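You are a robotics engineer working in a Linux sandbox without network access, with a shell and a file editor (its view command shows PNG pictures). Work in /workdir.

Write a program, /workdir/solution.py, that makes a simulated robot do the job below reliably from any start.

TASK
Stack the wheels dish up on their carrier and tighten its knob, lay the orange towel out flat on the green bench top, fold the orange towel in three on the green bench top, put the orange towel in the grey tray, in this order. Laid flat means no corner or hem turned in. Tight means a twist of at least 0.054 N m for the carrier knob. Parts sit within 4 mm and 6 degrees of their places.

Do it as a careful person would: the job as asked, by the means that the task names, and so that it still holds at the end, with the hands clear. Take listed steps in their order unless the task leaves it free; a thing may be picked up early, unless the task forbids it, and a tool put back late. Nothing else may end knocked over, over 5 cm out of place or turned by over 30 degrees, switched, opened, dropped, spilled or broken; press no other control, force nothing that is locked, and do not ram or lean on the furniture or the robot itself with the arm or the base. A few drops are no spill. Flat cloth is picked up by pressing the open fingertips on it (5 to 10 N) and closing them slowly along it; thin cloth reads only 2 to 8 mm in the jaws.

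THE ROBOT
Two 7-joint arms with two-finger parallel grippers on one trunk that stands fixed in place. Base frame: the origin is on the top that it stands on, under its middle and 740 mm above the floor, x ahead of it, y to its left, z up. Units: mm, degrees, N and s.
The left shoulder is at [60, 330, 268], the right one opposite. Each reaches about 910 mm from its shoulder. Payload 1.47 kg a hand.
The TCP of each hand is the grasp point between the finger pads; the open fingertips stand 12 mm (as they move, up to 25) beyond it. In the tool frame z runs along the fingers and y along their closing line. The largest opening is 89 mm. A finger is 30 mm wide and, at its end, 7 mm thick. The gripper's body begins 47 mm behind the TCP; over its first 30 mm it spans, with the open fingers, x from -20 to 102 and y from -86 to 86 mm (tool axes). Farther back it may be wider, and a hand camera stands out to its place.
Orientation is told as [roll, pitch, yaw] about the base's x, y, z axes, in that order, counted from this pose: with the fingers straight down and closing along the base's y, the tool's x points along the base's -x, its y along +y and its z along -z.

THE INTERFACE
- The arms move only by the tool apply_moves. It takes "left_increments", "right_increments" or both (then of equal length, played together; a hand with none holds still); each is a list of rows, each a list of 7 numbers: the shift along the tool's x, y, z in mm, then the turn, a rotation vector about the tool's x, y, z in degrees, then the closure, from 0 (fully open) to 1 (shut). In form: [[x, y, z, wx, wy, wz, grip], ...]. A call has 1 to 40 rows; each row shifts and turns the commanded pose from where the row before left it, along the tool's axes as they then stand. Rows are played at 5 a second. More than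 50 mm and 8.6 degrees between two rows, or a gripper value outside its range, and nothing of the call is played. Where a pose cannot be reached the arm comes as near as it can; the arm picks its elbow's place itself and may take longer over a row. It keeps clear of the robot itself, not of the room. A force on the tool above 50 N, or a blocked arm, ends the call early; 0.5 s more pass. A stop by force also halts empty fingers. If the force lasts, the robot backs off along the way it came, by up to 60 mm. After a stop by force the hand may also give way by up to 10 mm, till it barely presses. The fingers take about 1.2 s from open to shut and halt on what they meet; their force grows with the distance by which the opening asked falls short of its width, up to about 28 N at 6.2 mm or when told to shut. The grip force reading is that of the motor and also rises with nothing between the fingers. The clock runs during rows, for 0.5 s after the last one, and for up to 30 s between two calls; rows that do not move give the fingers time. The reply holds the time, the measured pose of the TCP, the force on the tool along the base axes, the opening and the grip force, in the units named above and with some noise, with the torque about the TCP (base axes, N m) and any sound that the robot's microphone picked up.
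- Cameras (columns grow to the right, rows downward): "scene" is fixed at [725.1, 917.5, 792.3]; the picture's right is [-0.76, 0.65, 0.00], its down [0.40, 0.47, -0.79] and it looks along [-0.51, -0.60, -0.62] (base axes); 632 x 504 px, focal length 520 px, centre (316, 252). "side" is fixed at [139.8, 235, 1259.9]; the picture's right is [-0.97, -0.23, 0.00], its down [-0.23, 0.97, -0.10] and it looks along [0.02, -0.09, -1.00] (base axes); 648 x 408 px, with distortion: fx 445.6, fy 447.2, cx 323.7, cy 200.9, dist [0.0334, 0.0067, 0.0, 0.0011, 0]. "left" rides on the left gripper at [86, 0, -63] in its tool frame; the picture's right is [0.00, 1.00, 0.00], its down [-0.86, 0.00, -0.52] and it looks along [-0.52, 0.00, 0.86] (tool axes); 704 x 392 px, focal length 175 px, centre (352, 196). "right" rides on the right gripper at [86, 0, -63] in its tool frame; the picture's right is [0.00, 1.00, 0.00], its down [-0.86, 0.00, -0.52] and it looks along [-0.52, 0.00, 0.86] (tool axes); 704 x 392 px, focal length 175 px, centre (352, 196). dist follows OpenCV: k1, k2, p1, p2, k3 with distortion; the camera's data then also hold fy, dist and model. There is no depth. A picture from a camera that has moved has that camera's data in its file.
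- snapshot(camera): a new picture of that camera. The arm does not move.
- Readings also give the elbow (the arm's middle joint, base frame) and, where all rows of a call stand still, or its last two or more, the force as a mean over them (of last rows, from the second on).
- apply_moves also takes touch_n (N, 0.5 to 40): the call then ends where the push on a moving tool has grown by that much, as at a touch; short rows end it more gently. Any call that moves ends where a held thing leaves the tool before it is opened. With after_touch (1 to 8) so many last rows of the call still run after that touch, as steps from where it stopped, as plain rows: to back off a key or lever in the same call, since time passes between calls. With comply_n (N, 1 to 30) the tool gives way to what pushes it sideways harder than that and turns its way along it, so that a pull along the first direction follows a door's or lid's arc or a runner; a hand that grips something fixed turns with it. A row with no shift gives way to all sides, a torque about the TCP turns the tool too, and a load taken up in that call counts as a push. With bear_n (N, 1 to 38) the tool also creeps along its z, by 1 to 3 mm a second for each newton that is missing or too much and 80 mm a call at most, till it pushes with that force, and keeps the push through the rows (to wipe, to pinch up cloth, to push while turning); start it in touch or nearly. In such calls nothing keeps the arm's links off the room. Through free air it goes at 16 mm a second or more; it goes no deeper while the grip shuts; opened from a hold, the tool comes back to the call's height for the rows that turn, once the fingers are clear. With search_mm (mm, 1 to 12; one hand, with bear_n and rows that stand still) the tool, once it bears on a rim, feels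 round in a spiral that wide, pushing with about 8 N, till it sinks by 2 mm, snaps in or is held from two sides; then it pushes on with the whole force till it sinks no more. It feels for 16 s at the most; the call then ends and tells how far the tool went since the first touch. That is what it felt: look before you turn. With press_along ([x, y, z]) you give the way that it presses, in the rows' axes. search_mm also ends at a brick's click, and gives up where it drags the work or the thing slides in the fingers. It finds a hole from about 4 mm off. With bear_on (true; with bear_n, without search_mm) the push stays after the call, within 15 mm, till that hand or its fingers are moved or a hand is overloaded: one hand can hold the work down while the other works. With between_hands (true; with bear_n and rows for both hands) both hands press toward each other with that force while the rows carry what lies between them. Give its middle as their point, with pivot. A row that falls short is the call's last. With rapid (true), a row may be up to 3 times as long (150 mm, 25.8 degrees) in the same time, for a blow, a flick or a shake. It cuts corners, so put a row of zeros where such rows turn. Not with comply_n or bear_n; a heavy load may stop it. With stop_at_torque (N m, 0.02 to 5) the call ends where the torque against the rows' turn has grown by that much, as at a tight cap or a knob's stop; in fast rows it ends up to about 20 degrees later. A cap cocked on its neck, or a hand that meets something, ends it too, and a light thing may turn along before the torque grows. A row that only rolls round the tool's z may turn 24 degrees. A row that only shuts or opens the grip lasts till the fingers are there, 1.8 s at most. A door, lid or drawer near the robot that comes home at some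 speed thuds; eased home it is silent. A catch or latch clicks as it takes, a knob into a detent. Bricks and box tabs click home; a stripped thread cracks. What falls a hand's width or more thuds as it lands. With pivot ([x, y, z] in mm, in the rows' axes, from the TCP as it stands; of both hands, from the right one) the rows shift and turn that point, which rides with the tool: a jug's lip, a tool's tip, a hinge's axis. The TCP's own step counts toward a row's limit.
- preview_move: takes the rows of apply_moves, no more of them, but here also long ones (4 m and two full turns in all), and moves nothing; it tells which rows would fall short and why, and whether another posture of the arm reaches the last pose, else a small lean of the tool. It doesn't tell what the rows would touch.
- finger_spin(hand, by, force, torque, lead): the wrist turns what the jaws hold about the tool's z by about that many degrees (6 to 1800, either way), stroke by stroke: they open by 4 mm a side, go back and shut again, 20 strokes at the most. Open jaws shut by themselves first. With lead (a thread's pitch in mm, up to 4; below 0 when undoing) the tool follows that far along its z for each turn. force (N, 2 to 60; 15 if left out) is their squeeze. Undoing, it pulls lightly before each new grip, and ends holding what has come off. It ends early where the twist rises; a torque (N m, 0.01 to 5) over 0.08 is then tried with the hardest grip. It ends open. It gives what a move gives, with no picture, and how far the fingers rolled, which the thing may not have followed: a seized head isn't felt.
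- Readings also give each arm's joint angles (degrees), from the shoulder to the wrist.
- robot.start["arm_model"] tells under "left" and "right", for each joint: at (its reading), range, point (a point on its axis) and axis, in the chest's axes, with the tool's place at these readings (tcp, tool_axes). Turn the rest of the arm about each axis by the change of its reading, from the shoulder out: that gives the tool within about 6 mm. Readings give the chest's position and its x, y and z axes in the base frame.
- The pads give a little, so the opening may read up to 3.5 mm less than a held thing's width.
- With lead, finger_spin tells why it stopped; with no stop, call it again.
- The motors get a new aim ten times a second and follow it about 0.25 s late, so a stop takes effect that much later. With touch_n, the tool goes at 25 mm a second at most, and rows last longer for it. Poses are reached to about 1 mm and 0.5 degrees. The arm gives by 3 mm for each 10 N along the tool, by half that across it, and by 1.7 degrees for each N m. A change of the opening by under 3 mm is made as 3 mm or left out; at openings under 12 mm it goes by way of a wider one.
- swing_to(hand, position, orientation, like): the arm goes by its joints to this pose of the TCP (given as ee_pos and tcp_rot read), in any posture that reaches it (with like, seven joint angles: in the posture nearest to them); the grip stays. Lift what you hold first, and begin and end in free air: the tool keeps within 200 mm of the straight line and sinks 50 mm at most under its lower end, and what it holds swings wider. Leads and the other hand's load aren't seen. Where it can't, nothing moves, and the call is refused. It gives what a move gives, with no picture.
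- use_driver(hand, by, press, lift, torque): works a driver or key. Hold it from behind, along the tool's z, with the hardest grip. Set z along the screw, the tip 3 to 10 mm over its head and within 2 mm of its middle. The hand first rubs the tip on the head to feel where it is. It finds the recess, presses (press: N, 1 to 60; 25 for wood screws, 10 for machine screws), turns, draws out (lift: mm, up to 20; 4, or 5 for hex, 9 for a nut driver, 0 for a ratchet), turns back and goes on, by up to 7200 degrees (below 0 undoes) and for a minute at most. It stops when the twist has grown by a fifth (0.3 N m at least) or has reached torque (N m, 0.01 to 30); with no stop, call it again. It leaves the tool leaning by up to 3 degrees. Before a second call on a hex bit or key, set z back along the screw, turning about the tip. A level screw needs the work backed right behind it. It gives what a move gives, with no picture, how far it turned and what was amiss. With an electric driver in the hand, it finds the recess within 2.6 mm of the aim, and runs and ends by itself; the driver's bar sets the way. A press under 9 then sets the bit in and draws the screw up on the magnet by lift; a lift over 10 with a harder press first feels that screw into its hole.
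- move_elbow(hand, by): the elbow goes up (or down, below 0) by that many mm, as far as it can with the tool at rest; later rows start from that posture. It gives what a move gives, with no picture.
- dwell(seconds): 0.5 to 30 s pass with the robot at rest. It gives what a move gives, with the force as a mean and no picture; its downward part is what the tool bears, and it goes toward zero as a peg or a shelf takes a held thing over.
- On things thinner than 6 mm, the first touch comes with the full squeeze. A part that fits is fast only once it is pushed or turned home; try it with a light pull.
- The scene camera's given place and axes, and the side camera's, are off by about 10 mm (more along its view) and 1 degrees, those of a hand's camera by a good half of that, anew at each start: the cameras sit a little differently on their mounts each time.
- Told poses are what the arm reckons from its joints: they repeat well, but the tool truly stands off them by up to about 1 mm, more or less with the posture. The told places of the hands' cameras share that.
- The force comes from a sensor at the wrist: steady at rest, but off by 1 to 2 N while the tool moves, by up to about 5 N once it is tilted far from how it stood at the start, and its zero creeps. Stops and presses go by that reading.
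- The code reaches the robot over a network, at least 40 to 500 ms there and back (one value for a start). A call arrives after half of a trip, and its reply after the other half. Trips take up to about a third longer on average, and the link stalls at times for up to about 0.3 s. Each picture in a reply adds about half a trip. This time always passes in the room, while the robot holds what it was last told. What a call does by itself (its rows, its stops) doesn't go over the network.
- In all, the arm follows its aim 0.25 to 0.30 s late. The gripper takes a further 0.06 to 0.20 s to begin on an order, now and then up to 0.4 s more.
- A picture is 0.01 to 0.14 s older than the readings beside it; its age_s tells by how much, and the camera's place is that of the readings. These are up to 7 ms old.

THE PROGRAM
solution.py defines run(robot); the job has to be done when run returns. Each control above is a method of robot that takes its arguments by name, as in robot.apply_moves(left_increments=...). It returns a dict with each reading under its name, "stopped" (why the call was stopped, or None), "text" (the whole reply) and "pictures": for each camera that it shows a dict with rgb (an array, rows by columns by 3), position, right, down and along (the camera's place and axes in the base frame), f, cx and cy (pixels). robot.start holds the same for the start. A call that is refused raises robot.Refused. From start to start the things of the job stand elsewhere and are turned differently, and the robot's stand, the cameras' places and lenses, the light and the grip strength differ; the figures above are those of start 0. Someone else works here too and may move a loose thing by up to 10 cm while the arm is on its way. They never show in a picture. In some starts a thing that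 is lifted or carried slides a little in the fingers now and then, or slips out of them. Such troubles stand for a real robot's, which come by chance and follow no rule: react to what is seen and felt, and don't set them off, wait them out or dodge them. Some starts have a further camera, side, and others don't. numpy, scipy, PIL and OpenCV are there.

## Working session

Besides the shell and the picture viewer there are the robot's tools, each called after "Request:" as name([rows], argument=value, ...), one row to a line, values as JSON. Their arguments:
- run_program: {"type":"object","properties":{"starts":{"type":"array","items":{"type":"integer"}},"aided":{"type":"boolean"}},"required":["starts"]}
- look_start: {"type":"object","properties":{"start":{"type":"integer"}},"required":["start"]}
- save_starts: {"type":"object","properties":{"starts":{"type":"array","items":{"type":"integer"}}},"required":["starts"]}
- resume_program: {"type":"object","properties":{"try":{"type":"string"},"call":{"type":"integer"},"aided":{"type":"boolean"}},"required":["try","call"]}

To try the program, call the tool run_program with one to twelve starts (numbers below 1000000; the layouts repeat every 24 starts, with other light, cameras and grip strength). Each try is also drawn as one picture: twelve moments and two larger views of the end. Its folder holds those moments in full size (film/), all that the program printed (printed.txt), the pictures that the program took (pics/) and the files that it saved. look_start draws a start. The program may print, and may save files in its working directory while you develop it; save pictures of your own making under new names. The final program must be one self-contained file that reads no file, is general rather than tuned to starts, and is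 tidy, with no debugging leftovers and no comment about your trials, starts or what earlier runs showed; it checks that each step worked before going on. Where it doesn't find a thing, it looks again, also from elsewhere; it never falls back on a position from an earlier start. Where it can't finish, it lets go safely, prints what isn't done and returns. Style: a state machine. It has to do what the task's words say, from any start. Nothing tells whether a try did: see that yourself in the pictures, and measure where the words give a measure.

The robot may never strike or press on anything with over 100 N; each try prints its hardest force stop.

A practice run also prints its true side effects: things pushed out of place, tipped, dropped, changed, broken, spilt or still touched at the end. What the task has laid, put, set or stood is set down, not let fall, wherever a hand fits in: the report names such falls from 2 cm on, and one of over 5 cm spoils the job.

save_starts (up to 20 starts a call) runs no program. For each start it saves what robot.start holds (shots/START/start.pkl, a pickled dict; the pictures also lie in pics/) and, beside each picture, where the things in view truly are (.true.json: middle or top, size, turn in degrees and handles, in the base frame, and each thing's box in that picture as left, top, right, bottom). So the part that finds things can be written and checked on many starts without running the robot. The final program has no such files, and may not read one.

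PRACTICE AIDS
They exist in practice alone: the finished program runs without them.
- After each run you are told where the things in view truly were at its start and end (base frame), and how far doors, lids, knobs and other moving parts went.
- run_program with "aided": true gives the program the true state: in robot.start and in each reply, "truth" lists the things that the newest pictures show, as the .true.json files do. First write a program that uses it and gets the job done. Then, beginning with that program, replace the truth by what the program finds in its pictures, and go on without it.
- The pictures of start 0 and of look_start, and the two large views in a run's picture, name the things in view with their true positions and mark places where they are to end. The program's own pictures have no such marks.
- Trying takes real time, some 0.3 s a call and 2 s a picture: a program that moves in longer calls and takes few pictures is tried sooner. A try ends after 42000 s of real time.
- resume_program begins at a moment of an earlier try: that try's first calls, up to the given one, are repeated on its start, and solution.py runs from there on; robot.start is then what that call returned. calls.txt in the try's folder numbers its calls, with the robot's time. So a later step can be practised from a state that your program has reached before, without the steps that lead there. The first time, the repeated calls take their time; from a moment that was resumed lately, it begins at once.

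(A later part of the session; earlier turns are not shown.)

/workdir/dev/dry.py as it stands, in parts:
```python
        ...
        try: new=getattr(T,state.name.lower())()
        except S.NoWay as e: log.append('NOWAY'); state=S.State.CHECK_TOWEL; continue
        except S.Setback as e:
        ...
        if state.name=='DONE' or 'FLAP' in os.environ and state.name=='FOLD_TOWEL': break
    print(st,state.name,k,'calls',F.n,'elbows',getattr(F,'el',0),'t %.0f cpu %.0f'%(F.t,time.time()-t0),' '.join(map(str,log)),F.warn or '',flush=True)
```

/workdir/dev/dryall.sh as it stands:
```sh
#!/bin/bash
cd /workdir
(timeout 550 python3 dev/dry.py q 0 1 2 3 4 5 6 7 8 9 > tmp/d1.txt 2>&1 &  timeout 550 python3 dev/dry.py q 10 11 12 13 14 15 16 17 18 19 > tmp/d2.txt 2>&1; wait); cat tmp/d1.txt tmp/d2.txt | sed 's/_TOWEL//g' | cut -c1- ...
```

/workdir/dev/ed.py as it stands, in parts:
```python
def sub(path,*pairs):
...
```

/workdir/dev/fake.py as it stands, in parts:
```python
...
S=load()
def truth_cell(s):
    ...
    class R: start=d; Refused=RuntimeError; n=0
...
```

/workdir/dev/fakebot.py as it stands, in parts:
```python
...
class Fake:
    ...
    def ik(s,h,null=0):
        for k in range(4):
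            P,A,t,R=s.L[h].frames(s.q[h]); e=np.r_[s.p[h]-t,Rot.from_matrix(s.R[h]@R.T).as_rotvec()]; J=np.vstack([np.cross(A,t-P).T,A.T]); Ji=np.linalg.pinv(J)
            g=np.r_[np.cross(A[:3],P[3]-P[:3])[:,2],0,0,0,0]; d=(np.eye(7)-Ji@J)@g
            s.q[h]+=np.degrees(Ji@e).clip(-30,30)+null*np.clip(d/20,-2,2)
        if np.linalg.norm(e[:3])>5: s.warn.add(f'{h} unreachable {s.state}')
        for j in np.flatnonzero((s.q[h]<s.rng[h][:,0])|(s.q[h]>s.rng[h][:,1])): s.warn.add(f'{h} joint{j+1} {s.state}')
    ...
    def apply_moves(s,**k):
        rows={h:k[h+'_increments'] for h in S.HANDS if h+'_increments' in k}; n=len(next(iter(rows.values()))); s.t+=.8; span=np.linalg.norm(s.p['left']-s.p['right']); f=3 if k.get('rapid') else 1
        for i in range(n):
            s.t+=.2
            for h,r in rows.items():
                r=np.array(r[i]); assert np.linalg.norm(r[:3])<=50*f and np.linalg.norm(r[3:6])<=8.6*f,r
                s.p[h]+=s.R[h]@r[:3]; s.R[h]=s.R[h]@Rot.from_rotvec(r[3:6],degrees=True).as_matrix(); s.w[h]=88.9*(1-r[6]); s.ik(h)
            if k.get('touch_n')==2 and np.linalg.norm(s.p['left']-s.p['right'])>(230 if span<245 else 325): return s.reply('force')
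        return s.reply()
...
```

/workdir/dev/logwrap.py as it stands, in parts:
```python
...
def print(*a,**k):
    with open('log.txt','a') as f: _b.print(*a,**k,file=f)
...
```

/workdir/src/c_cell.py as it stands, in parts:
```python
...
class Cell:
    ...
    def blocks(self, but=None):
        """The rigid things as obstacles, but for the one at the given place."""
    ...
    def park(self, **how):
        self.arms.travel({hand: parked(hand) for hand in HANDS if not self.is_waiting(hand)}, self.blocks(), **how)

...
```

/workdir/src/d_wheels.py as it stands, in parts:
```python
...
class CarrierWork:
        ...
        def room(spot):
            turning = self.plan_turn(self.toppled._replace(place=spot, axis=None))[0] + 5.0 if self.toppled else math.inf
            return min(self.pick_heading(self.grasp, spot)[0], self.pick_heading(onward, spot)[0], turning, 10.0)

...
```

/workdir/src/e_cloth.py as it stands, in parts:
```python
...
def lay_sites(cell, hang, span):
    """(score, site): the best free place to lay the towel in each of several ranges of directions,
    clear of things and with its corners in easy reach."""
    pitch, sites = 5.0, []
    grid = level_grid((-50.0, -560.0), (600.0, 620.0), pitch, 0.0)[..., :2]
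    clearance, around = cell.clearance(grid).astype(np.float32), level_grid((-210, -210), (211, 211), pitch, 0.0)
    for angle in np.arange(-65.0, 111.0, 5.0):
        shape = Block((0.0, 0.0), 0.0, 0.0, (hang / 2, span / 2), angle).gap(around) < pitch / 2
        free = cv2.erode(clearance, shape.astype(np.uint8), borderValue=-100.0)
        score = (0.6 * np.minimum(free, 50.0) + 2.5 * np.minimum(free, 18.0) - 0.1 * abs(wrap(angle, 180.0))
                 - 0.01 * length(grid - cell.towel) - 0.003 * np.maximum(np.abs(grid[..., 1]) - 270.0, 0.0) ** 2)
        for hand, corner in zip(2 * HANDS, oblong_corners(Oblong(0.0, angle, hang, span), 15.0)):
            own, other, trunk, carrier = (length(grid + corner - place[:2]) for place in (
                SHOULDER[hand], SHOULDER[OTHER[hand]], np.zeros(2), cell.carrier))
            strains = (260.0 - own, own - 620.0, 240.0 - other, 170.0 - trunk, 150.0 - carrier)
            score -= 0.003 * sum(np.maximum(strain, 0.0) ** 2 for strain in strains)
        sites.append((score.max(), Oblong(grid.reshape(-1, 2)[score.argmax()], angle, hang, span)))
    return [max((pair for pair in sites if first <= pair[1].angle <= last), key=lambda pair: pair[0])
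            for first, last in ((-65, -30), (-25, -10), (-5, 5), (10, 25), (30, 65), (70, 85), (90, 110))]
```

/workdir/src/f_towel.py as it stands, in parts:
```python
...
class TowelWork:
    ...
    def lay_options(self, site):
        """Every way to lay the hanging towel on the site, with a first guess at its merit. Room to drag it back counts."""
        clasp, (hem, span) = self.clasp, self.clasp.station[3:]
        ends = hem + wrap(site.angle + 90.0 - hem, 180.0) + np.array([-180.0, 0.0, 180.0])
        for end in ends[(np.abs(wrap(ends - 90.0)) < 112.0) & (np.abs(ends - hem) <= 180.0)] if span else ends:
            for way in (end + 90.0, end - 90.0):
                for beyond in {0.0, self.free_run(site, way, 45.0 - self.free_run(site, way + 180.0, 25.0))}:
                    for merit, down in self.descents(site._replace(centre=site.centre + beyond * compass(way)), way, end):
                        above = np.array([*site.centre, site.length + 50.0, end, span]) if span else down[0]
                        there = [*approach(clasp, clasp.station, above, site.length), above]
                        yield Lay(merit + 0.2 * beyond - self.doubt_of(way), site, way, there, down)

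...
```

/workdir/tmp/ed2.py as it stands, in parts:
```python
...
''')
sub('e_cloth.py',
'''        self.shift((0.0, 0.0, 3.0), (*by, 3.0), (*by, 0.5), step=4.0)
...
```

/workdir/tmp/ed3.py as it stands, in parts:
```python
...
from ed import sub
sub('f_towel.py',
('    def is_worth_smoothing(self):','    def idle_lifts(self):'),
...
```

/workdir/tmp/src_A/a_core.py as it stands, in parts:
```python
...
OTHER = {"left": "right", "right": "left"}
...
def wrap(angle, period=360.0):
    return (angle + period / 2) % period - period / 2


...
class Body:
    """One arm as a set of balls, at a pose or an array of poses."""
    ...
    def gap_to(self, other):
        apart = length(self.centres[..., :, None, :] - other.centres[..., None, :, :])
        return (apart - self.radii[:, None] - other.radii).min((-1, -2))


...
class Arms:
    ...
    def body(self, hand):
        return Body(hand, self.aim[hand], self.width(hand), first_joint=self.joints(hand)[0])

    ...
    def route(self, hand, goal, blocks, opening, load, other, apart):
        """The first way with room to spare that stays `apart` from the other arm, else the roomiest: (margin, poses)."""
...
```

```bash
cd /workdir; sed -i "s/s.warn.add(f'{h} unreachable {s.state}')/s.warn.add(f'{h} unreach {s.state} {s.p[h].round().astype(int).tolist()} e{np.linalg.norm(e[:3]):.0f}')/" dev/fakebot.py; sed -i "s/F.warn or ''/[w for w in F.warn if 'swing' not in w] or ''/" dev/dry.py; (BLUNT=1 timeout 500 python3 dev/dry.py q 5 8 11 12 > tmp/d1.txt & BLUNT=1 timeout 500 python3 dev/dry.py q 14 3 19 > tmp/d2.txt; wait); cat tmp/d1.txt tmp/d2.txt | sed 's/ -\?[0-9]\+\.[0-9]\b//g; s/ same//g; s/_TOWEL//g' | cut -c1-500; sed -n 1,60p src/a_core.py
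```

```text
5 DONE 14 calls 88 elbows 4 t 186 cpu 16 [226@50 w50] D30/-3 [228@0 w-180 EDGE] D10/0 F0/0/203 Sleft 90 0 [ -2. 168.] ['right unreach LAY [384, 124, 430] e220', 'right unreach LAY [384, 124, 430] e12', 'right unreach LAY [317, 43, 430] e294', 'left joint7 STOW']
8 DONE 20 calls 130 elbows 7 t 269 cpu 27 [231@0 w-180 EDGE] D35/0 [227@90 w-90] D40/0 [226@0 w-180 EDGE] D35/0 F0/0/203 Sright 90 0 [ -3. 172.] ['left unreach LAY [469, 55, 430] e16']
11 DONE 15 calls 108 elbows 9 t 222 cpu 25 [215@100 w-80] D35/0 [228@-25 w155 EDGE] D45/0 F-25/-13/212 Sright 65 0 [ -2. -22.] ['left unreach LAY [212, -100, 430] e10', 'left unreach LAY [230, -203, 430] e25', 'left unreach LAY [230, -203, 430] e214', 'left unreach LAY [212, -100, 430] e306']
12 DONE 15 calls 102 elbows 7 t 213 cpu 24 [227@110 w-70] D45/-4 [227@0 w-180 EDGE] D35/0 F0/0/204 Sright -90 0 [ -2. 195.] ['left unreach LAY [198, -64, 430] e197', 'left unreach LAY [222, -130, 430] e44', 'left unreach LAY [174, 2, 430] e352', 'left unreach LAY [222, -130, 430] e29', 'left unreach LAY [198, -64, 430] e258', 'right unreach LAY [388, 75, 430] e44', 'left unreach LAY [174, 2, 430] e349', 'right unreach LAY [412, 9, 430] e8']
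14 DONE 20 calls 153 elbows 12 t 309 cpu 29 [226@-45 w135] D15/-6 [227@90 w-90] D35/-1 [228@0 w-180 EDGE] D15/0 F0/-6/214 Sright -90 0 [ -1. -27.] ['left unreach LAY [499, 15, 430] e9', 'left unreach LAY [499, 15, 430] e8']
3 DONE 19 calls 138 elbows 13 t 277 cpu 25 [227@90 w90] D45/0 [226@90 w-90] D45/0 [227@25 w-155 EDGE] D0/-2 F25/-7/213 Sright 115 0 [ -1. 159.] ['right unreach LAY [474, 45, 430] e10', 'right unreach LAY [473, -85, 430] e44', 'right unreach LAY [473, 45, 430] e11', 'right unreach LAY [474, -85, 430] e34', 'right joint1 CHECK', 'right unreach LAY [474, -85, 430] e27', 'right unreach LAY [473, -85, 430] e24']
19 DONE 20 calls 164 elbows 18 t 319 cpu 37 [222@25 w-155 EDGE] D20/-19 [226@100 w100] D15/0 [226@-25 w155 EDGE] D45/0 F155/-10/213 Sright 65 0 [-1.  5.] ['left unreach LAY [235, -127, 424] e9', 'left unreach LAY [247, -195, 424] e8', 'left unreach LAY [235, -127, 424] e6', 'left joint7 LAY']
"""Stack the wheels on their carrier and tighten its knob, then lay the towel out flat, fold it
in three and put it in the tray.

Units are mm, degrees and N, in the base frame. A pose is [x, y, z, heading, lean_x, lean_y]: the
TCP, the compass direction of the hand's camera side, and how far the wrist leans along x and y.
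"""
import math
from collections import Counter, namedtuple
from enum import Enum, auto
from itertools import product

import cv2
import numpy as np
from scipy.optimize import least_squares
from scipy.spatial.transform import Rotation

# The robot.
HANDS = ("left", "right")
OTHER = {"left": "right", "right": "left"}
SIDE = {"left": 1.0, "right": -1.0}
SHOULDER = {"left": np.array([60.0, 330.0, 268.0]), "right": np.array([60.0, -330.0, 268.0])}
UPPER_ARM, FOREARM, WRIST_OFFSET, HAND_LENGTH = 297.7, 351.2, 76.0, 247.0
SHOULDER_HOUSING = 88.0  # how far its middle stands out to the inner side of the arm
WRIST_SPAN = (142.0, 638.0)  # least and greatest distance from the shoulder to the wrist
ROLL_LIMIT = 165.0
ELBOW_SWING_LIMIT = 120.0  # sideways from its highest place
WOUND_UP = 80.0  # twist of the upper arm beyond which raising the elbow no longer undoes it
ELBOW_BACK_LIMIT = -100.0  # there is a wall behind the robot
OPEN = 88.9
CAMERA = (92.0, 0.0, -72.0)  # middle of a hand camera's housing, in the tool frame

# The things.
WHEEL_COUNT, WHEEL_RADIUS, WHEEL_HEIGHT = 4, 28.0, 26.0
HUB_RADIUS, HUB_HEIGHT = 22.5, 25.5
KNOB_RADIUS, KNOB_HEIGHT, KNOB_NECK, THREAD_PITCH = 14.5, 18.0, 5.0, 1.25
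FOOT_RADIUS, FOOT_HEIGHT, ROD_TOP = 45.0, 14.0, 127.0
STACK_TOP = FOOT_HEIGHT + WHEEL_COUNT * WHEEL_HEIGHT
TOWEL_LENGTH, TOWEL_WIDTH = 356.0, 254.0
TRAY_LENGTH, TRAY_WIDTH, TRAY_HEIGHT, TRAY_FLOOR = 330.0, 200.0, 25.0, 4.0


class Setback(Exception):
    """A step went wrong in a way that is worth another attempt."""


class NoWay(Setback):
    """No clear way was found for an arm, and nothing has moved."""


# ---------------------------------------------------------------------------------- geometry

def wrap(angle, period=360.0):
    return (angle + period / 2) % period - period / 2


def length(vector):
    return np.linalg.norm(vector, axis=-1)


def unit(vector):
```

```bash
cd /workdir; python3 - <<'EOF'
import sys; sys.path.insert(0,'dev')
from ed import sub
sub('f_towel.py','site.length + 50.0, end, span','site.length + 15.0, end, span')
s=open('dev/fakebot.py').read()
s=s.replace("s.p[h]+=s.R[h]@r[:3]; s.R[h]=s.R[h]@Rot.from_rotvec(r[3:6],degrees=True).as_matrix(); s.w[h]=88.9*(1-r[6]); s.ik(h)",
"""m=1+int(np.linalg.norm(r[:3])/72)*2; d=s.R[h]@r[:3]/m; s.w[h]=88.9*(1-r[6])
                for _ in range(m): s.p[h]+=d; s.R[h]=s.R[h]@Rot.from_rotvec(r[3:6]/m,degrees=True).as_matrix(); s.ik(h)""")
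open('dev/fakebot.py','w').write(s)
s=open('dev/dry.py').read()
s=s.replace("except S.NoWay as e: log.append('NOWAY');","except S.NoWay as e: log.append('NOWAY'+str({h:p.round().astype(int).tolist() for h,p in T.clasp.poses.items()})*('WHY' in os.environ)+'s%d'%T.clasp.score);")
open('dev/dry.py','w').write(s)
EOF
dev/build.sh dev; (WHY=1 BLUNT=1 timeout 500 python3 dev/dry.py q 2 5 12 > tmp/d1.txt & WHY=1 BLUNT=1 timeout 500 python3 dev/dry.py q 13 6 3 > tmp/d2.txt; wait); cat tmp/d1.txt tmp/d2.txt | sed 's/ -\?[0-9]\+\.[0-9]\b//g; s/ same//g; s/_TOWEL//g' | cut -c1-700
```

```text
2610 solution.py
2 CHECK 33 calls 303 elbows 47 t 518 cpu 61 NOWAY{'left': [262, -367, 26, -224, -11, 11], 'right': [418, -320, 24, 16, 0, 0]}s-18 [234@40 w-140] D40/0 [234@40 w40] D40/0 [234@40 w40] D40/0 [234@40 w40] D40/0 [233@85 w85] D45/0 NOWAY{'left': [113, 146, 26, 100, 24, 0], 'right': [336, 125, 28, -5, 0, 0]}s0 NOWAY{'left': [332, 119, 24, -6, 0, 0], 'right': [101, 139, 25, 176, 7, -1]}s-3 NOWAY{'left': [331, 119, 24, -7, 0, 0], 'right': [100, 139, 25, 176, 7, 0]}s-33 [234@25 w-155 EDGE] 
5 DONE 14 calls 93 elbows 7 t 187 cpu 16 [226@50 w50] D30/-3 [228@0 w-180 EDGE] D10/0 F0/0/203 Sleft 90 0 [ -2. 168.] ['left joint7 STOW', 'right unreach LAY [404, -44, 180] e25']
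12 DONE 15 calls 103 elbows 6 t 214 cpu 23 [227@110 w-70] D45/-4 [227@0 w-180 EDGE] D35/0 F0/0/204 Sright -90 0 [ -2. 195.] 
13 DONE 26 calls 203 elbows 21 t 383 cpu 35 [246@-40 w140] D35/0 [233@85 w85] D45/0 NOWAY{'left': [373, 149, 24, -6, 0, 0], 'right': [148, 169, 24, 176, 0, 0]}s0 NOWAY{'left': [372, 149, 24, -7, 0, 0], 'right': [146, 169, 24, 174, 0, 0]}s-30 NOWAY{'left': [129, -126, 24, -51, 0, 0], 'right': [342, -179, 24, -4, 0, 0]}s-4 [233@-25 w155 EDGE] D30/-3 F-25/-10/214 Sright 245 0 [ -3. 169.] 
6 DONE 30 calls 260 elbows 37 t 478 cpu 41 [229@40 w-140] D45/0 [238@40 w40] D45/0 [238@40 w40] D45/0 [238@90 w90] D35/-7 NOWAY{'left': [221, 376, 27, 155, 12, 12], 'right': [449, 361, 26, 0, -12, -24]}s0 [227@25 w-155 EDGE] D45/0 F205/-10/213 Sright -65 0 [ -2. 194.] ['right unreach LAY [340, 89, 395] e7', 'right joint1 CHECK', 'right unreach LAY [301, 56, 393] e10']
3 DONE 19 calls 136 elbows 16 t 271 cpu 27 [227@90 w90] D45/0 [226@90 w-90] D45/0 [227@25 w-155 EDGE] D0/-2 F25/-7/213 Sright 115 0 [ -1. 159.] 
```

```bash
cd /workdir; cat > tmp/nw.py <<'EOF'
import sys; sys.path.insert(0,'/workdir/dev')
from fakebot import *
for st,g in ((13,{'left': [373, 149, 84, -6, 0, 0], 'right': [148, 169, 84, 176, 0, 0]}),(13,{'left': [129, -126, 84, -51, 0, 0], 'right': [342, -179, 84, -4, 0, 0]}),(2,{'left': [113, 146, 86, 100, 24, 0], 'right': [336, 125, 88, -5, 0, 0]}),(2,{'left': [332, 119, 84, -6, 0, 0], 'right': [101, 139, 85, 176, 7, -1]}),(6,{'left': [221, 376, 87, 155, 12, 12], 'right': [449, 361, 86, 0, -12, -24]})):
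    c=truth_cell(st); c.wheels=[]; c.knob=None; c.stacked=4; F=Fake(c,c.robot.start); c.robot=c.arms.robot=F; S.print=lambda *a:None
    c.park(); A=c.arms; g={h:np.array(v,float) for h,v in g.items()}
    now={h:A.body(h) for h in S.HANDS}; then={h:S.Body(h,g[h],88.9) for h in S.HANDS}
    apart=min(now['left'].gap_to(now['right']),then['left'].gap_to(then['right']),45)-4
    print(st,'apart',round(apart),{h:round(float(then[h].room(c.blocks()))) for h in S.HANDS}, 'goal gap to parked',{h:round(float(then[h].gap_to(now[S.OTHER[h]]))) for h in S.HANDS})
    for h in S.HANDS:
        for nm,B in (('early',now),('late',then)):
            m,p=A.route(h,g[h],c.blocks(),88.9,0.,B[S.OTHER[h]],apart); b=S.Body(h,p,88.9)
            print('  ',h,nm,round(m),'room',b.room(c.blocks()).min().round(),'gap',b.gap_to(B[S.OTHER[h]]).min().round())
EOF
python3 tmp/nw.py; sed -n 1,34p src/c_cell.py
```

```text
13 apart 15 {'left': 66, 'right': 36} goal gap to parked {'left': 357, 'right': -27}
   left early 54 room 66.0 gap 357.0
   left late -44 room 41.0 gap -29.0
   right early -42 room -2.0 gap -27.0
   right late -33 room 36.0 gap -17.0
13 apart 39 {'left': 25, 'right': 110} goal gap to parked {'left': 33, 'right': 362}
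   left early -6 room 15.0 gap 33.0
   left late -44 room 25.0 gap -5.0
   right early 98 room 110.0 gap 348.0
   right late -36 room 110.0 gap 3.0
2 apart 9 {'left': 15, 'right': 73} goal gap to parked {'left': 276, 'right': 147}
   left early 3 room 15.0 gap 276.0
   left late -32 room -20.0 gap 12.0
   right early 15 room 32.0 gap 147.0
   right late 4 room 32.0 gap 13.0
2 apart 15 {'left': 70, 'right': 25} goal gap to parked {'left': 307, 'right': -5}
   left early 58 room 70.0 gap 307.0
   left late -23 room 70.0 gap -8.0
   right early -20 room -3.0 gap -5.0
   right late -33 room 25.0 gap -17.0
6 apart 41 {'left': 16, 'right': 24} goal gap to parked {'left': 368, 'right': 134}
   left early 4 room 16.0 gap 368.0
   left late 4 room 16.0 gap 50.0
   right early 12 room 24.0 gap 134.0
   right late 10 room 24.0 gap 51.0


# ------------------------------------------------------------------------- what is on the bench

HEADINGS = np.arange(-150.0, 151.0, 7.5)  # counted from the direction in which the arm points
MID_BENCH = np.array([340.0, 0.0])
SLOPES_IN_VIEW = (-0.92, 0.26)  # of a hand camera's rays, toward its side
PARKED, ASIDE = 46.0, 70.0  # how far an arm turns outward to wait, and to make way for the other


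def upright_over(hand, point, z, roll=0.0):
    return np.array([point[0], point[1], z, azimuth(hand, point) + roll, 0.0, 0.0])


def parked(hand):
    return upright_over(hand, SHOULDER[hand][:2] + 430.0 * compass(PARKED * SIDE[hand]), 240.0)


def aside(hand):
    return upright_over(hand, SHOULDER[hand][:2] + 465.0 * compass(ASIDE * SIDE[hand]), 240.0)


def waiting_angles(turn, first_joint):
    """The joint angles of an arm that waits turned so far outward, with its first joint at this angle."""
    return np.array([first_joint, 0.0, -turn - first_joint, 117.0, 0.0, 63.0, 0.0])


def far_apart(places):
    """The places, without those that lie within a wheel's width of an earlier one."""
    kept = []
    for place in places:
        kept += [place] * all(length(place - other) > 2 * HUB_RADIUS for other in kept)
    return kept
```

```bash
cd /workdir; dev/dryall.sh | sed 's/ -\?[0-9]\+\.[0-9]\b//g; s/ same//g' | cut -c1-230
```

```text
0 DONE 10 calls 74 elbows 8 t 132 cpu 10 [223@10 w10] D40/-7 F10/0/204 Sleft -80 0 [ -2. 207.] 
1 DONE 10 calls 77 elbows 6 t 153 cpu 10 [222@-40 w-40] D15/-10 F-40/-4/204 Sright 50 0 [-1.  8.] 
2 DONE 12 calls 95 elbows 13 t 172 cpu 12 NOWAYs-18 [234@40 w-140] D40/0 F220/-10/213 Sright -50 0 [ -1. -19.] 
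3 DONE 10 calls 72 elbows 8 t 143 cpu 14 [227@90 w90] D45/0 F90/0/204 Sright 180 0 [ -1. 159.] 
4 DONE 9 calls 67 elbows 7 t 146 cpu 12 [220@-25 w155 EDGE] D0/-3 F-25/-4/204 Sright 65 0 [-1.  5.] 
5 DONE 10 calls 70 elbows 5 t 138 cpu 10 [226@50 w50] D30/-3 F50/-10/212 Sleft -40 0 [ -1. -12.] 
6 DONE 10 calls 83 elbows 10 t 167 cpu 14 [229@40 w-140] D45/0 F220/-13/213 Sright -50 0 [ -3. 194.] ['right joint1 CHECK']
7 DONE 10 calls 80 elbows 8 t 148 cpu 10 [220@65 w65] D45/-3 F245/-1/205 Sright -25 0 [-1. 26.] 
8 DONE 10 calls 60 elbows 1 t 129 cpu 12 [231@0 w-180 EDGE] D35/0 F0/0/205 Sright 90 0 [ -3. 172.] 
9 DONE 10 calls 69 elbows 5 t 141 cpu 11 [221@0 w-180 EDGE] D35/0 F0/0/203 Sright 90 0 [ -2. 167.] 
10 DONE 10 calls 73 elbows 6 t 160 cpu 14 [222@25 w-155 EDGE] D45/0 F205/-9/213 Sright -65 0 [ -2. 201.] ['left joint7 LAY']
11 DONE 10 calls 69 elbows 5 t 147 cpu 20 [215@100 w-80] D35/0 F100/0/204 Sright 10 0 [ -1. -22.] 
12 DONE 10 calls 74 elbows 5 t 150 cpu 19 [227@110 w-70] D45/-4 F110/-3/205 Sright 200 0 [ -0. 195.] 
13 DONE 10 calls 96 elbows 13 t 162 cpu 10 [246@-40 w140] D35/0 F-40/-10/213 Sright 50 0 [ -3. 169.] 
14 DONE 9 calls 63 elbows 6 t 132 cpu 9 [226@-45 w135] D0/-4 F-45/-4/205 Sright 45 0 [ -1. -27.] 
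15 DONE 10 calls 79 elbows 8 t 150 cpu 10 [241@0 w0] D40/-6 F0/0/204 Sright 90 0 [-2. 16.] 
16 DONE 9 calls 55 elbows 5 t 111 cpu 9 [223@0 w-180 EDGE] D10/0 F180/-6/213 Sright 90 0 [ -4. 184.] 
17 DONE 10 calls 76 elbows 6 t 140 cpu 11 [226@5 w5] D45/-3 F185/-1/204 Sleft 95 0 [ -3. 186.] 
18 DONE 9 calls 57 elbows 4 t 110 cpu 12 [237@5 w-175 EDGE] D0/0 F185/-9/213 Sright 95 -4 [ -3. 184.] 
19 DONE 9 calls 50 elbows 0 t 123 cpu 14 [222@25 w-155 EDGE] D0/-3 F25/-4/204 Sright -65 0 [-2.  5.] 
```

```bash
cd /workdir; python3 - <<'EOF'
import sys; sys.path.insert(0,'dev')
from ed import sub
sub('e_cloth.py','- 0.1 * abs(wrap(angle, 180.0))','- 0.0025 * wrap(angle, 180.0) ** 2')
EOF
dev/build.sh dev; timeout 300 python3 dev/dry.py q 3 11 12 | sed 's/ -\?[0-9]\+\.[0-9]\b//g; s/ same//g' | cut -c1-230; rm -rf tmp/src_B; cp -r src tmp/src_B; cat dev/states.py | head -40
```

```text
2610 solution.py
3 DONE 10 calls 72 elbows 8 t 143 cpu 16 [227@90 w90] D45/0 F90/0/204 Sright 180 0 [ -1. 159.] 
11 DONE 10 calls 73 elbows 9 t 138 cpu 17 [215@0 w-180 EDGE] D15/0 F0/-9/205 Sright -90 0 [ -2. -22.] 
12 DONE 10 calls 74 elbows 5 t 150 cpu 20 [227@110 w-70] D45/-4 F110/-3/205 Sright 200 0 [ -0. 195.] 

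import pickle as _pk, enum as _enum
def _dump(o,seen):
    if isinstance(o,_enum.Enum): return ('E',type(o).__name__,o.name)
    if isinstance(o,tuple) and type(o).__name__=='Part': return ('G',o.name.upper())
    if isinstance(o,tuple): return ('T',type(o).__name__,[_dump(v,seen) for v in o])
    if isinstance(o,list): return ('L',[_dump(v,seen) for v in o])
    if isinstance(o,dict): return ('D',type(o).__name__,[(_dump(k,seen),_dump(v,seen)) for k,v in o.items()])
    if type(o).__name__ in ('Cell','Arms') and seen: return ('R',type(o).__name__)
    if type(o).__name__ in ('HandEye','Bench','Outline','Clasp','Scoop'): return ('O',type(o).__name__,_fields(o))
    if isinstance(o,np.ndarray): return ('A',o.tolist())
    if isinstance(o,np.generic): return ('V',o.item())
    return ('V',o)
def _fields(o): return {k:_dump(v,True) for k,v in vars(o).items() if k not in('robot','reading','linkage')}
def _save_state(job,state,n,path='states.pkl'):
    with open(path,'ab') as f: _pk.dump(dict(n=n,state=state.name,cell=_fields(job.cell),arms=_fields(job.cell.arms),carrier=_fields(job.carrier),towel=_fields(job.towel)),f)
def _load(d,job):
    k=d[0]; G=globals()
    if k=='E': return G[d[1]][d[2]]
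    if k=='G': return G[d[1]]
    if k=='T': v=[_load(x,job) for x in d[2]]; return tuple(v) if d[1]=='tuple' else G[d[1]](*v)
    if k=='L': return [_load(x,job) for x in d[1]]
    if k=='D': v={_load(a,job):_load(b,job) for a,b in d[2]}; return Counter(v) if d[1]=='Counter' else v
    if k=='R': return job.cell if d[1]=='Cell' else job.cell.arms
    if k=='O': o=G[d[1]].__new__(G[d[1]]); _fill(o,d[2],job); return o
    if k=='A': return np.array(d[1])
    return d[1]
def _fill(o,fields,job):
    for k,v in fields.items(): setattr(o,k,_load(v,job))
def _restore(job,s):
    for o,k in((job.cell,'cell'),(job.cell.arms,'arms'),(job.carrier,'carrier'),(job.towel,'towel')): _fill(o,s[k],job)
    return State[s['state']]
_step=Job.step
def _saving_step(self,state):
    _save_state(self,state,self.robot.n); return _step(self,state)
Job.step=_saving_step
```

Request:
run_program(starts=[32,33,34,35,36,37,38,39,40,41,26,31])

```text
start 32: the program ran to its end; ended at 716 s after 314 calls; force stops 0; side effects: none; picture: runs/053_start32/film.png
truly, at the start (base frame, mm): wheel carrier middle [385.0, 269.0, 64.0], turned 102.0 degrees; dish wheel middle [173.0, 243.0, 13.0], turned -146.0 degrees; dish wheel middle [397.0, 411.0, 13.0], turned -78.0 degrees; dish wheel middle [203.0, 357.0, 13.0], turned 71.0 degrees; dish wheel middle [274.0, 103.0, 13.0], turned -97.0 degrees; carrier knob middle [153.0, 171.0, 9.0], turned -180.0 degrees; orange towel middle [339.0, -73.0, 14.0], its own corners [[258.0, -155.0, 4.0], [234.0, -62.0, 1.0], [480.0, -51.0, 1.0], [414.0, -189.0, 1.0]], 43% lying open; green bench top top [180.0, -20.0, 0.0], turned 90.0 degrees; grey tray top [332.0, -366.0, 4.0], turned 82.0 degrees; grey tray middle [332.0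, -366.0, 13.0], turned 82.0 degrees
truly, at the end (base frame, mm): wheel carrier middle [383.0, 268.0, 64.0], turned 91.0 degrees; dish wheel middle [383.0, 268.0, 105.0], turned -159.0 degrees; dish wheel middle [382.0, 268.0, 27.0], turned -87.0 degrees; dish wheel middle [383.0, 268.0, 79.0], turned 65.0 degrees; dish wheel middle [383.0, 268.0, 53.0], turned -97.0 degrees; carrier knob middle [383.0, 268.0, 126.0], turned 81.0 degrees; orange towel middle [339.0, -369.0, 9.0], its own corners [[452.0, -430.0, 20.0], [207.0, -404.0, 9.0], [233.0, -300.0, 6.0], [478.0, -342.0, 6.0]], 33% lying open; green bench top top [180.0, -20.0, 0.0], turned 90.0 degrees; grey tray top [332.0, -366.0, 4.0], turned 82.0 degrees; grey tray middle [332.0, -366.0, 13.0], turned 82.0 degrees

start 33: the program ran to its end; ended at 1266 s after 507 calls; force stops 0; side effects: none; picture: runs/053_start33/film.png
truly, at the start (base frame, mm): wheel carrier middle [344.0, 340.0, 64.0], turned -38.0 degrees; dish wheel middle [314.0, 104.0, 13.0], turned -18.0 degrees; dish wheel middle [501.0, 162.0, 13.0], turned -23.0 degrees; dish wheel middle [461.0, 73.0, 13.0], turned 79.0 degrees; dish wheel middle [215.0, 207.0, 13.0], turned 64.0 degrees; carrier knob middle [248.0, 19.0, 9.0], turned 81.0 degrees; orange towel middle [301.0, -174.0, 16.0], its own corners [[257.0, -247.0, 1.0], [229.0, -150.0, 1.0], [427.0, -162.0, 1.0], [375.0, -291.0, 1.0]], 37% lying open; green bench top top [180.0, -120.0, 0.0], turned 90.0 degrees; grey tray top [303.0, -460.0, 4.0], turned 77.0 degrees; grey tray middle [303.0, -460.0, 13.0], turned 77.0 degrees
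truly, at the end (base frame, mm): wheel carrier middle [343.0, 340.0, 64.0], turned -50.0 degrees; dish wheel middle [342.0, 340.0, 79.0], turned -29.0 degrees; dish wheel middle [342.0, 340.0, 53.0], turned -32.0 degrees; dish wheel middle [342.0, 340.0, 105.0], turned 65.0 degrees; dish wheel middle [342.0, 340.0, 27.0], turned 64.0 degrees; carrier knob middle [343.0, 340.0, 126.0], turned -49.0 degrees; orange towel middle [289.0, -449.0, 10.0], its own corners [[168.0, -473.0, 5.0], [402.0, -523.0, 5.0], [419.0, -406.0, 17.0], [177.0, -384.0, 11.0]], 31% lying open; green bench top top [180.0, -120.0, 0.0], turned 90.0 degrees; grey tray top [303.0, -460.0, 4.0], turned 77.0 degrees; grey tray middle [303.0, -460.0, 13.0], turned 77.0 degrees

start 34: the program ran to its end; ended at 637 s after 304 calls; force stops 0; side effects: none; picture: runs/053_start34/film.png
truly, at the start (base frame, mm): wheel carrier middle [314.0, -74.0, 64.0], turned 18.0 degrees; dish wheel middle [460.0, -14.0, 13.0], turned -151.0 degrees; dish wheel middle [161.0, 174.0, 13.0], turned -10.0 degrees; dish wheel middle [311.0, 78.0, 13.0], turned -50.0 degrees; dish wheel middle [83.0, 80.0, 13.0], turned 122.0 degrees; carrier knob middle [406.0, 182.0, 9.0], turned -40.0 degrees; orange towel middle [340.0, -302.0, 17.0], its own corners [[316.0, -372.0, 1.0], [247.0, -277.0, 1.0], [495.0, -272.0, 1.0], [403.0, -429.0, 14.0]], 36% lying open; green bench top top [180.0, -220.0, 0.0], turned 90.0 degrees; grey tray top [308.0, -615.0, 4.0], turned 111.0 degrees; grey tray middle [308.0, -615.0, 13.0], turned 111.0 degrees
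truly, at the end (base frame, mm): wheel carrier middle [314.0, -75.0, 64.0], turned -7.0 degrees; dish wheel middle [314.0, -76.0, 53.0], turned -177.0 degrees; dish wheel middle [314.0, -75.0, 79.0], turned -86.0 degrees; dish wheel middle [314.0, -76.0, 27.0], turned -76.0 degrees; dish wheel middle [314.0, -75.0, 105.0], turned 99.0 degrees; carrier knob middle [314.0, -75.0, 126.0], turned 82.0 degrees; orange towel middle [312.0, -622.0, 9.0], its own corners [[186.0, -610.0, 5.0], [422.0, -534.0, 6.0], [446.0, -618.0, 16.0], [214.0, -714.0, 14.0]], 34% lying open; green bench top top [180.0, -220.0, 0.0], turned 90.0 degrees; grey tray top [308.0, -615.0, 4.0], turned 111.0 degrees; grey tray middle [308.0, -615.0, 13.0], turned 111.0 degrees

start 35: the program ran to its end; ended at 764 s after 405 calls; force stops 0; side effects: none; picture: runs/053_start35/film.png
truly, at the start (base frame, mm): wheel carrier middle [249.0, 117.0, 64.0], turned 16.0 degrees; dish wheel middle [402.0, -63.0, 13.0], turned -66.0 degrees; dish wheel middle [501.0, -50.0, 13.0], turned -68.0 degrees; dish wheel middle [407.0, 137.0, 13.0], turned -153.0 degrees; dish wheel middle [153.0, -79.0, 13.0], turned -120.0 degrees; carrier knob middle [401.0, 17.0, 9.0], turned 52.0 degrees; orange towel middle [350.0, -312.0, 13.0], its own corners [[299.0, -372.0, 1.0], [263.0, -274.0, 1.0], [523.0, -273.0, 1.0], [393.0, -444.0, 1.0]], 44% lying open; green bench top top [180.0, -220.0, 0.0], turned 90.0 degrees; grey tray top [220.0, -606.0, 4.0], turned 68.0 degrees; grey tray middle [220.0, -606.0, 13.0], turned 68.0 degrees
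truly, at the end (base frame, mm): wheel carrier middle [249.0, 116.0, 64.0], turned -1.0 degrees; dish wheel middle [249.0, 116.0, 79.0], turned -82.0 degrees; dish wheel middle [250.0, 116.0, 105.0], turned -84.0 degrees; dish wheel middle [249.0, 116.0, 27.0], turned -169.0 degrees; dish wheel middle [250.0, 116.0, 53.0], turned -138.0 degrees; carrier knob middle [249.0, 116.0, 126.0], turned -94.0 degrees; orange towel middle [236.0, -609.0, 10.0], its own corners [[112.0, -541.0, 5.0], [335.0, -620.0, 5.0], [328.0, -694.0, 5.0], [127.0, -594.0, 8.0]], 35% lying open; green bench top top [180.0, -220.0, 0.0], turned 90.0 degrees; grey tray top [220.0, -606.0, 4.0], turned 68.0 degrees; grey tray middle [220.0, -606.0, 13.0], turned 68.0 degrees

start 36: the program ran to its end; ended at 679 s after 380 calls; force stops 0; side effects: none; picture: runs/053_start36/film.png
truly, at the start (base frame, mm): wheel carrier middle [103.0, -188.0, 64.0], turned 147.0 degrees; dish wheel middle [487.0, 12.0, 13.0], turned 143.0 degrees; dish wheel middle [351.0, 277.0, 13.0], turned 60.0 degrees; dish wheel middle [467.0, 113.0, 13.0], turned 1.0 degrees; dish wheel middle [203.0, 97.0, 13.0], turned -126.0 degrees; carrier knob middle [321.0, -97.0, 9.0], turned -14.0 degrees; orange towel middle [350.0, -281.0, 14.0], its own corners [[249.0, -380.0, 1.0], [257.0, -306.0, 1.0], [497.0, -196.0, 1.0], [455.0, -385.0, 1.0]], 43% lying open; green bench top top [180.0, -220.0, 0.0], turned 90.0 degrees; grey tray top [204.0, -606.0, 4.0], turned 105.0 degrees; grey tray middle [204.0, -606.0, 13.0], turned 105.0 degrees
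truly, at the end (base frame, mm): wheel carrier middle [103.0, -188.0, 64.0], turned 142.0 degrees; dish wheel middle [104.0, -188.0, 53.0], turned 137.0 degrees; dish wheel middle [104.0, -188.0, 105.0], turned 44.0 degrees; dish wheel middle [104.0, -188.0, 79.0], turned -23.0 degrees; dish wheel middle [104.0, -189.0, 27.0], turned 19.0 degrees; carrier knob middle [103.0, -188.0, 126.0], turned -4.0 degrees; orange towel middle [202.0, -606.0, 8.0], its own corners [[64.0, -594.0, 8.0], [298.0, -521.0, 16.0], [332.0, -624.0, 5.0], [104.0, -701.0, 5.0]], 33% lying open; green bench top top [180.0, -220.0, 0.0], turned 90.0 degrees; grey tray top [204.0, -606.0, 4.0], turned 105.0 degrees; grey tray middle [204.0, -606.0, 13.0], turned 105.0 degrees

start 37: the program ran to its end; ended at 724 s after 356 calls; force stops 0; side effects: none; picture: runs/053_start37/film.png
truly, at the start (base frame, mm): wheel carrier middle [464.0, 24.0, 64.0], turned -158.0 degrees; dish wheel middle [441.0, 208.0, 13.0], turned -109.0 degrees; dish wheel middle [149.0, 162.0, 13.0], turned 136.0 degrees; dish wheel middle [165.0, -70.0, 13.0], turned -64.0 degrees; dish wheel middle [280.0, 218.0, 13.0], turned -10.0 degrees; carrier knob middle [306.0, 1.0, 9.0], turned -109.0 degrees; orange towel middle [285.0, -279.0, 18.0], its own corners [[206.0, -377.0, 1.0], [206.0, -268.0, 1.0], [430.0, -231.0, 2.0], [366.0, -371.0, 2.0]], 34% lying open; green bench top top [180.0, -220.0, 0.0], turned 90.0 degrees; grey tray top [334.0, -504.0, 4.0], turned 79.0 degrees; grey tray middle [334.0, -504.0, 13.0], turned 79.0 degrees
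truly, at the end (base frame, mm): wheel carrier middle [464.0, 23.0, 64.0], turned -167.0 degrees; dish wheel middle [464.0, 23.0, 27.0], turned -118.0 degrees; dish wheel middle [464.0, 23.0, 105.0], turned 124.0 degrees; dish wheel middle [464.0, 22.0, 79.0], turned -73.0 degrees; dish wheel middle [464.0, 23.0, 53.0], turned -19.0 degrees; carrier knob middle [464.0, 23.0, 126.0], turned 81.0 degrees; orange towel middle [327.0, -502.0, 8.0], its own corners [[209.0, -434.0, 13.0], [443.0, -464.0, 10.0], [449.0, -567.0, 5.0], [211.0, -533.0, 5.0]], 33% lying open; green bench top top [180.0, -220.0, 0.0], turned 90.0 degrees; grey tray top [334.0, -504.0, 4.0], turned 79.0 degrees; grey tray middle [334.0, -504.0, 13.0], turned 79.0 degrees

start 38: the program ran to its end; ended at 601 s after 290 calls; force stops 0; side effects: none; picture: runs/053_start38/film.png
truly, at the start (base frame, mm): wheel carrier middle [204.0, -80.0, 64.0], turned 125.0 degrees; dish wheel middle [389.0, 33.0, 13.0], turned -143.0 degrees; dish wheel middle [485.0, 49.0, 13.0], turned 61.0 degrees; dish wheel middle [103.0, 46.0, 13.0], turned 128.0 degrees; dish wheel middle [202.0, 193.0, 13.0], turned 82.0 degrees; carrier knob middle [350.0, 205.0, 9.0], turned 18.0 degrees; orange towel middle [266.0, -286.0, 15.0], its own corners [[221.0, -344.0, 1.0], [170.0, -252.0, 1.0], [435.0, -252.0, 1.0], [299.0, -427.0, 1.0]], 42% lying open; green bench top top [180.0, -220.0, 0.0], turned 90.0 degrees; grey tray top [302.0, -621.0, 4.0], turned 63.0 degrees; grey tray middle [302.0, -621.0, 13.0], turned 63.0 degrees
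truly, at the end (base frame, mm): wheel carrier middle [268.0, -115.0, 64.0], turned 102.0 degrees; dish wheel middle [268.0, -116.0, 27.0], turned -169.0 degrees; dish wheel middle [268.0, -115.0, 53.0], turned 35.0 degrees; dish wheel middle [268.0, -116.0, 105.0], turned 101.0 degrees; dish wheel middle [269.0, -116.0, 79.0], turned 56.0 degrees; carrier knob middle [268.0, -115.0, 126.0], turned 30.0 degrees; orange towel middle [317.0, -628.0, 9.0], its own corners [[406.0, -727.0, 18.0], [185.0, -606.0, 17.0], [230.0, -529.0, 5.0], [428.0, -638.0, 5.0]], 35% lying open; green bench top top [180.0, -220.0, 0.0], turned 90.0 degrees; grey tray top [314.0, -629.0, 4.0], turned 63.0 degrees; grey tray middle [314.0, -629.0, 13.0], turned 63.0 degrees

start 39: the program ran to its end; ended at 447 s after 255 calls; force stops 0; side effects: none; picture: runs/053_start39/film.png
truly, at the start (base frame, mm): wheel carrier middle [371.0, 211.0, 64.0], turned -95.0 degrees; dish wheel middle [263.0, 99.0, 13.0], turned 64.0 degrees; dish wheel middle [417.0, 39.0, 13.0], turned -107.0 degrees; dish wheel middle [47.0, 112.0, 13.0], turned -126.0 degrees; dish wheel middle [147.0, 8.0, 13.0], turned 47.0 degrees; carrier knob middle [229.0, 25.0, 9.0], turned -174.0 degrees; orange towel middle [313.0, -203.0, 17.0], its own corners [[302.0, -294.0, 1.0], [219.0, -233.0, 1.0], [415.0, -74.0, 1.0], [403.0, -297.0, 1.0]], 39% lying open; green bench top top [180.0, -120.0, 0.0], turned 90.0 degrees; grey tray top [333.0, -469.0, 4.0], turned 106.0 degrees; grey tray middle [333.0, -469.0, 13.0], turned 106.0 degrees
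truly, at the end (base frame, mm): wheel carrier middle [371.0, 210.0, 64.0], turned -100.0 degrees; dish wheel middle [370.0, 209.0, 27.0], turned 59.0 degrees; dish wheel middle [370.0, 209.0, 53.0], turned -113.0 degrees; dish wheel middle [371.0, 209.0, 105.0], turned -171.0 degrees; dish wheel middle [371.0, 209.0, 79.0], turned 41.0 degrees; carrier knob middle [371.0, 210.0, 126.0], turned 50.0 degrees; orange towel middle [327.0, -467.0, 7.0], its own corners [[188.0, -452.0, 7.0], [432.0, -380.0, 14.0], [457.0, -488.0, 6.0], [228.0, -559.0, 5.0]], 34% lying open; green bench top top [180.0, -120.0, 0.0], turned 90.0 degrees; grey tray top [333.0, -468.0, 4.0], turned 106.0 degrees; grey tray middle [333.0, -468.0, 13.0], turned 106.0 degrees

start 40: the program ran to its end; ended at 725 s after 372 calls; force stops 0; side effects: none; picture: runs/053_start40/film.png
truly, at the start (base frame, mm): wheel carrier middle [274.0, 118.0, 64.0], turned 174.0 degrees; dish wheel middle [376.0, 146.0, 13.0], turned 117.0 degrees; dish wheel middle [111.0, 148.0, 13.0], turned 115.0 degrees; dish wheel middle [391.0, 258.0, 13.0], turned 171.0 degrees; dish wheel middle [235.0, 271.0, 13.0], turned 29.0 degrees; carrier knob middle [305.0, 295.0, 9.0], turned -177.0 degrees; orange towel middle [272.0, -52.0, 18.0], its own corners [[221.0, -162.0, 23.0], [183.0, -71.0, 1.0], [388.0, 66.0, 1.0], [327.0, -77.0, 3.0]], 38% lying open; green bench top top [180.0, -20.0, 0.0], turned 90.0 degrees; grey tray top [336.0, -381.0, 4.0], turned 94.0 degrees; grey tray middle [336.0, -381.0, 13.0], turned 94.0 degrees
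truly, at the end (base frame, mm): wheel carrier middle [274.0, 116.0, 64.0], turned 110.0 degrees; dish wheel middle [274.0, 115.0, 27.0], turned 82.0 degrees; dish wheel middle [274.0, 116.0, 105.0], turned 51.0 degrees; dish wheel middle [274.0, 116.0, 79.0], turned 106.0 degrees; dish wheel middle [274.0, 116.0, 53.0], turned -39.0 degrees; carrier knob middle [274.0, 116.0, 126.0], turned -66.0 degrees; orange towel middle [309.0, -380.0, 13.0], its own corners [[226.0, -340.0, 5.0], [396.0, -301.0, 5.0], [430.0, -428.0, 9.0], [210.0, -450.0, 11.0]], 29% lying open; green bench top top [180.0, -20.0, 0.0], turned 90.0 degrees; grey tray top [336.0, -381.0, 4.0], turned 94.0 degrees; grey tray middle [336.0, -381.0, 13.0], turned 94.0 degrees

start 41: the program ran to its end; ended at 1112 s after 445 calls; force stops 0; side effects: none; picture: runs/053_start41/film.png
truly, at the start (base frame, mm): wheel carrier middle [243.0, 199.0, 64.0], turned -69.0 degrees; dish wheel middle [124.0, 443.0, 13.0], turned 173.0 degrees; dish wheel middle [435.0, 227.0, 13.0], turned 37.0 degrees; dish wheel middle [260.0, 397.0, 13.0], turned 84.0 degrees; dish wheel middle [351.0, 328.0, 13.0], turned 2.0 degrees; carrier knob middle [138.0, 192.0, 9.0], turned -94.0 degrees; orange towel middle [278.0, -47.0, 19.0], its own corners [[225.0, -120.0, 1.0], [178.0, -27.0, 1.0], [440.0, -18.0, 1.0], [314.0, -175.0, 30.0]], 35% lying open; green bench top top [180.0, -20.0, 0.0], turned 90.0 degrees; grey tray top [329.0, -264.0, 4.0], turned 96.0 degrees; grey tray middle [329.0, -264.0, 13.0], turned 96.0 degrees
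truly, at the end (base frame, mm): wheel carrier middle [242.0, 199.0, 64.0], turned -84.0 degrees; dish wheel middle [242.0, 199.0, 105.0], turned 131.0 degrees; dish wheel middle [242.0, 199.0, 53.0], turned 22.0 degrees; dish wheel middle [242.0, 199.0, 79.0], turned -66.0 degrees; dish wheel middle [242.0, 199.0, 27.0], turned -36.0 degrees; carrier knob middle [242.0, 199.0, 126.0], turned 68.0 degrees; orange towel middle [333.0, -263.0, 8.0], its own corners [[470.0, -295.0, 7.0], [220.0, -338.0, 14.0], [204.0, -252.0, 5.0], [443.0, -181.0, 5.0]], 34% lying open; green bench top top [180.0, -20.0, 0.0], turned 90.0 degrees; grey tray top [327.0, -265.0, 4.0], turned 96.0 degrees; grey tray middle [327.0, -265.0, 13.0], turned 96.0 degrees

start 26: the program ran to its end; ended at 689 s after 334 calls; force stops 0; side effects: none; picture: runs/053_start26/film.png
truly, at the start (base frame, mm): wheel carrier middle [387.0, -47.0, 64.0], turned 82.0 degrees; dish wheel middle [108.0, -89.0, 13.0], turned -41.0 degrees; dish wheel middle [446.0, 171.0, 13.0], turned -5.0 degrees; dish wheel middle [131.0, 227.0, 13.0], turned -3.0 degrees; dish wheel middle [239.0, 14.0, 13.0], turned -43.0 degrees; carrier knob middle [147.0, 54.0, 9.0], turned 6.0 degrees; orange towel middle [294.0, -280.0, 18.0], its own corners [[283.0, -377.0, 1.0], [204.0, -323.0, 1.0], [411.0, -152.0, 1.0], [433.0, -330.0, 1.0]], 37% lying open; green bench top top [180.0, -220.0, 0.0], turned 90.0 degrees; grey tray top [219.0, -614.0, 4.0], turned 71.0 degrees; grey tray middle [219.0, -614.0, 13.0], turned 71.0 degrees
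truly, at the end (base frame, mm): wheel carrier middle [385.0, -48.0, 64.0], turned 71.0 degrees; dish wheel middle [386.0, -48.0, 79.0], turned -52.0 degrees; dish wheel middle [385.0, -48.0, 53.0], turned -15.0 degrees; dish wheel middle [385.0, -48.0, 105.0], turned -19.0 degrees; dish wheel middle [385.0, -48.0, 27.0], turned -86.0 degrees; carrier knob middle [385.0, -48.0, 126.0], turned -157.0 degrees; orange towel middle [229.0, -614.0, 8.0], its own corners [[339.0, -696.0, 5.0], [91.0, -632.0, 5.0], [116.0, -533.0, 19.0], [363.0, -591.0, 18.0]], 34% lying open; green bench top top [180.0, -220.0, 0.0], turned 90.0 degrees; grey tray top [219.0, -614.0, 4.0], turned 71.0 degrees; grey tray middle [219.0, -614.0, 13.0], turned 71.0 degrees

start 31: the program ran to its end; ended at 667 s after 344 calls; force stops 0; side effects: none; picture: runs/053_start31/film.png
truly, at the start (base frame, mm): wheel carrier middle [419.0, 278.0, 64.0], turned 156.0 degrees; dish wheel middle [319.0, 76.0, 13.0], turned 172.0 degrees; dish wheel middle [163.0, 77.0, 13.0], turned 6.0 degrees; dish wheel middle [258.0, 315.0, 13.0], turned -42.0 degrees; dish wheel middle [229.0, 216.0, 13.0], turned 127.0 degrees; carrier knob middle [441.0, 116.0, 9.0], turned 95.0 degrees; orange towel middle [344.0, -176.0, 13.0], its own corners [[296.0, -246.0, 1.0], [262.0, -158.0, 1.0], [496.0, -143.0, 4.0], [399.0, -209.0, 9.0]], 38% lying open; green bench top top [180.0, -120.0, 0.0], turned 90.0 degrees; grey tray top [315.0, -448.0, 4.0], turned 116.0 degrees; grey tray middle [315.0, -448.0, 13.0], turned 116.0 degrees
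truly, at the end (base frame, mm): wheel carrier middle [340.0, 285.0, 64.0], turned 132.0 degrees; dish wheel middle [340.0, 285.0, 53.0], turned 149.0 degrees; dish wheel middle [340.0, 285.0, 79.0], turned -16.0 degrees; dish wheel middle [340.0, 285.0, 105.0], turned -29.0 degrees; dish wheel middle [340.0, 285.0, 27.0], turned 109.0 degrees; carrier knob middle [340.0, 285.0, 126.0], turned 129.0 degrees; orange towel middle [328.0, -436.0, 8.0], its own corners [[451.0, -420.0, 5.0], [246.0, -538.0, 5.0], [192.0, -458.0, 10.0], [407.0, -327.0, 8.0]], 36% lying open; green bench top top [180.0, -120.0, 0.0], turned 90.0 degrees; grey tray top [315.0, -448.0, 4.0], turned 116.0 degrees; grey tray middle [315.0, -448.0, 13.0], turned 116.0 degrees
```

```bash
cd /workdir; for s in 32 33 34 35 36 37 38 39 40 41 26 31; do echo "== $s: $(grep -v '^DEV' runs/053_start$s/printed.txt | tr '\n' ';' | cut -c1-400)"; done; cat dev/tale.py | head -40
```

```text
== 32: 
== 33: 
== 34: 
== 35: 
== 36: 
== 37: 
== 38: 
== 39: 
== 40: 
== 41: 
== 26: 
== 31: 
"""tale.py RUN starts: one compact line per towel cycle"""
import sys,re
for s in sys.argv[2:]:
    out=[];on=False
    for l in open(f'/workdir/runs/{sys.argv[1]}_start{s}/log.txt'):
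        w=re.sub(r'[\[\],]',' ',l).split()
        if len(w)<2: continue
        if w[0]!='DEV': out.append('{'+l.strip()[:70]+'}'); continue
        k=w[1]
        if k=='CHECK_TOWEL' and not on: on=True; out.append('@%s'%w[3])
        if k=='LIFT_TOWEL': out.append('|#'+w[2])
        elif k=='outline' and on: out.append('%d'%float(w[7]))
        elif k=='widths': out.append(('' if len(w)==4 else 'one')+('miss' if min(map(float,w[2:]))<1.15 else ''))
        elif k=='site': out.append('s%d'%float(w[5]))
        elif k=='side' and w[2]=='flip': out.append('FLIP')
        elif k=='flat': out.append('(%d)'%round(float(w[4])))
        elif k=='flip': out.append('TURN')
        elif k=='brush': out.append('BRUSH%s'%w[4])
        elif k=='REGAIN_TOWEL': out.append('REGAIN')
        elif k=='drag': out.append('d%d'%float(w[3]))
        elif k=='FOLD_TOWEL': out.append('FOLD#'+w[2])
        elif k=='SCOOP_TOWEL': out.append('SC#'+w[2])
        elif k=='scoop': out.append('w'+w[2])
        elif k=='shape': out.append('%dx%d'%(float(w[2]),float(w[3])))
        elif k=='STOW_TOWEL': out.append('STOW#'+w[2])
        elif k in('tray','carrier') and w[2]=='moved': out.append(k+'-moved')
    print(s,' '.join(filter(None,out)))
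```

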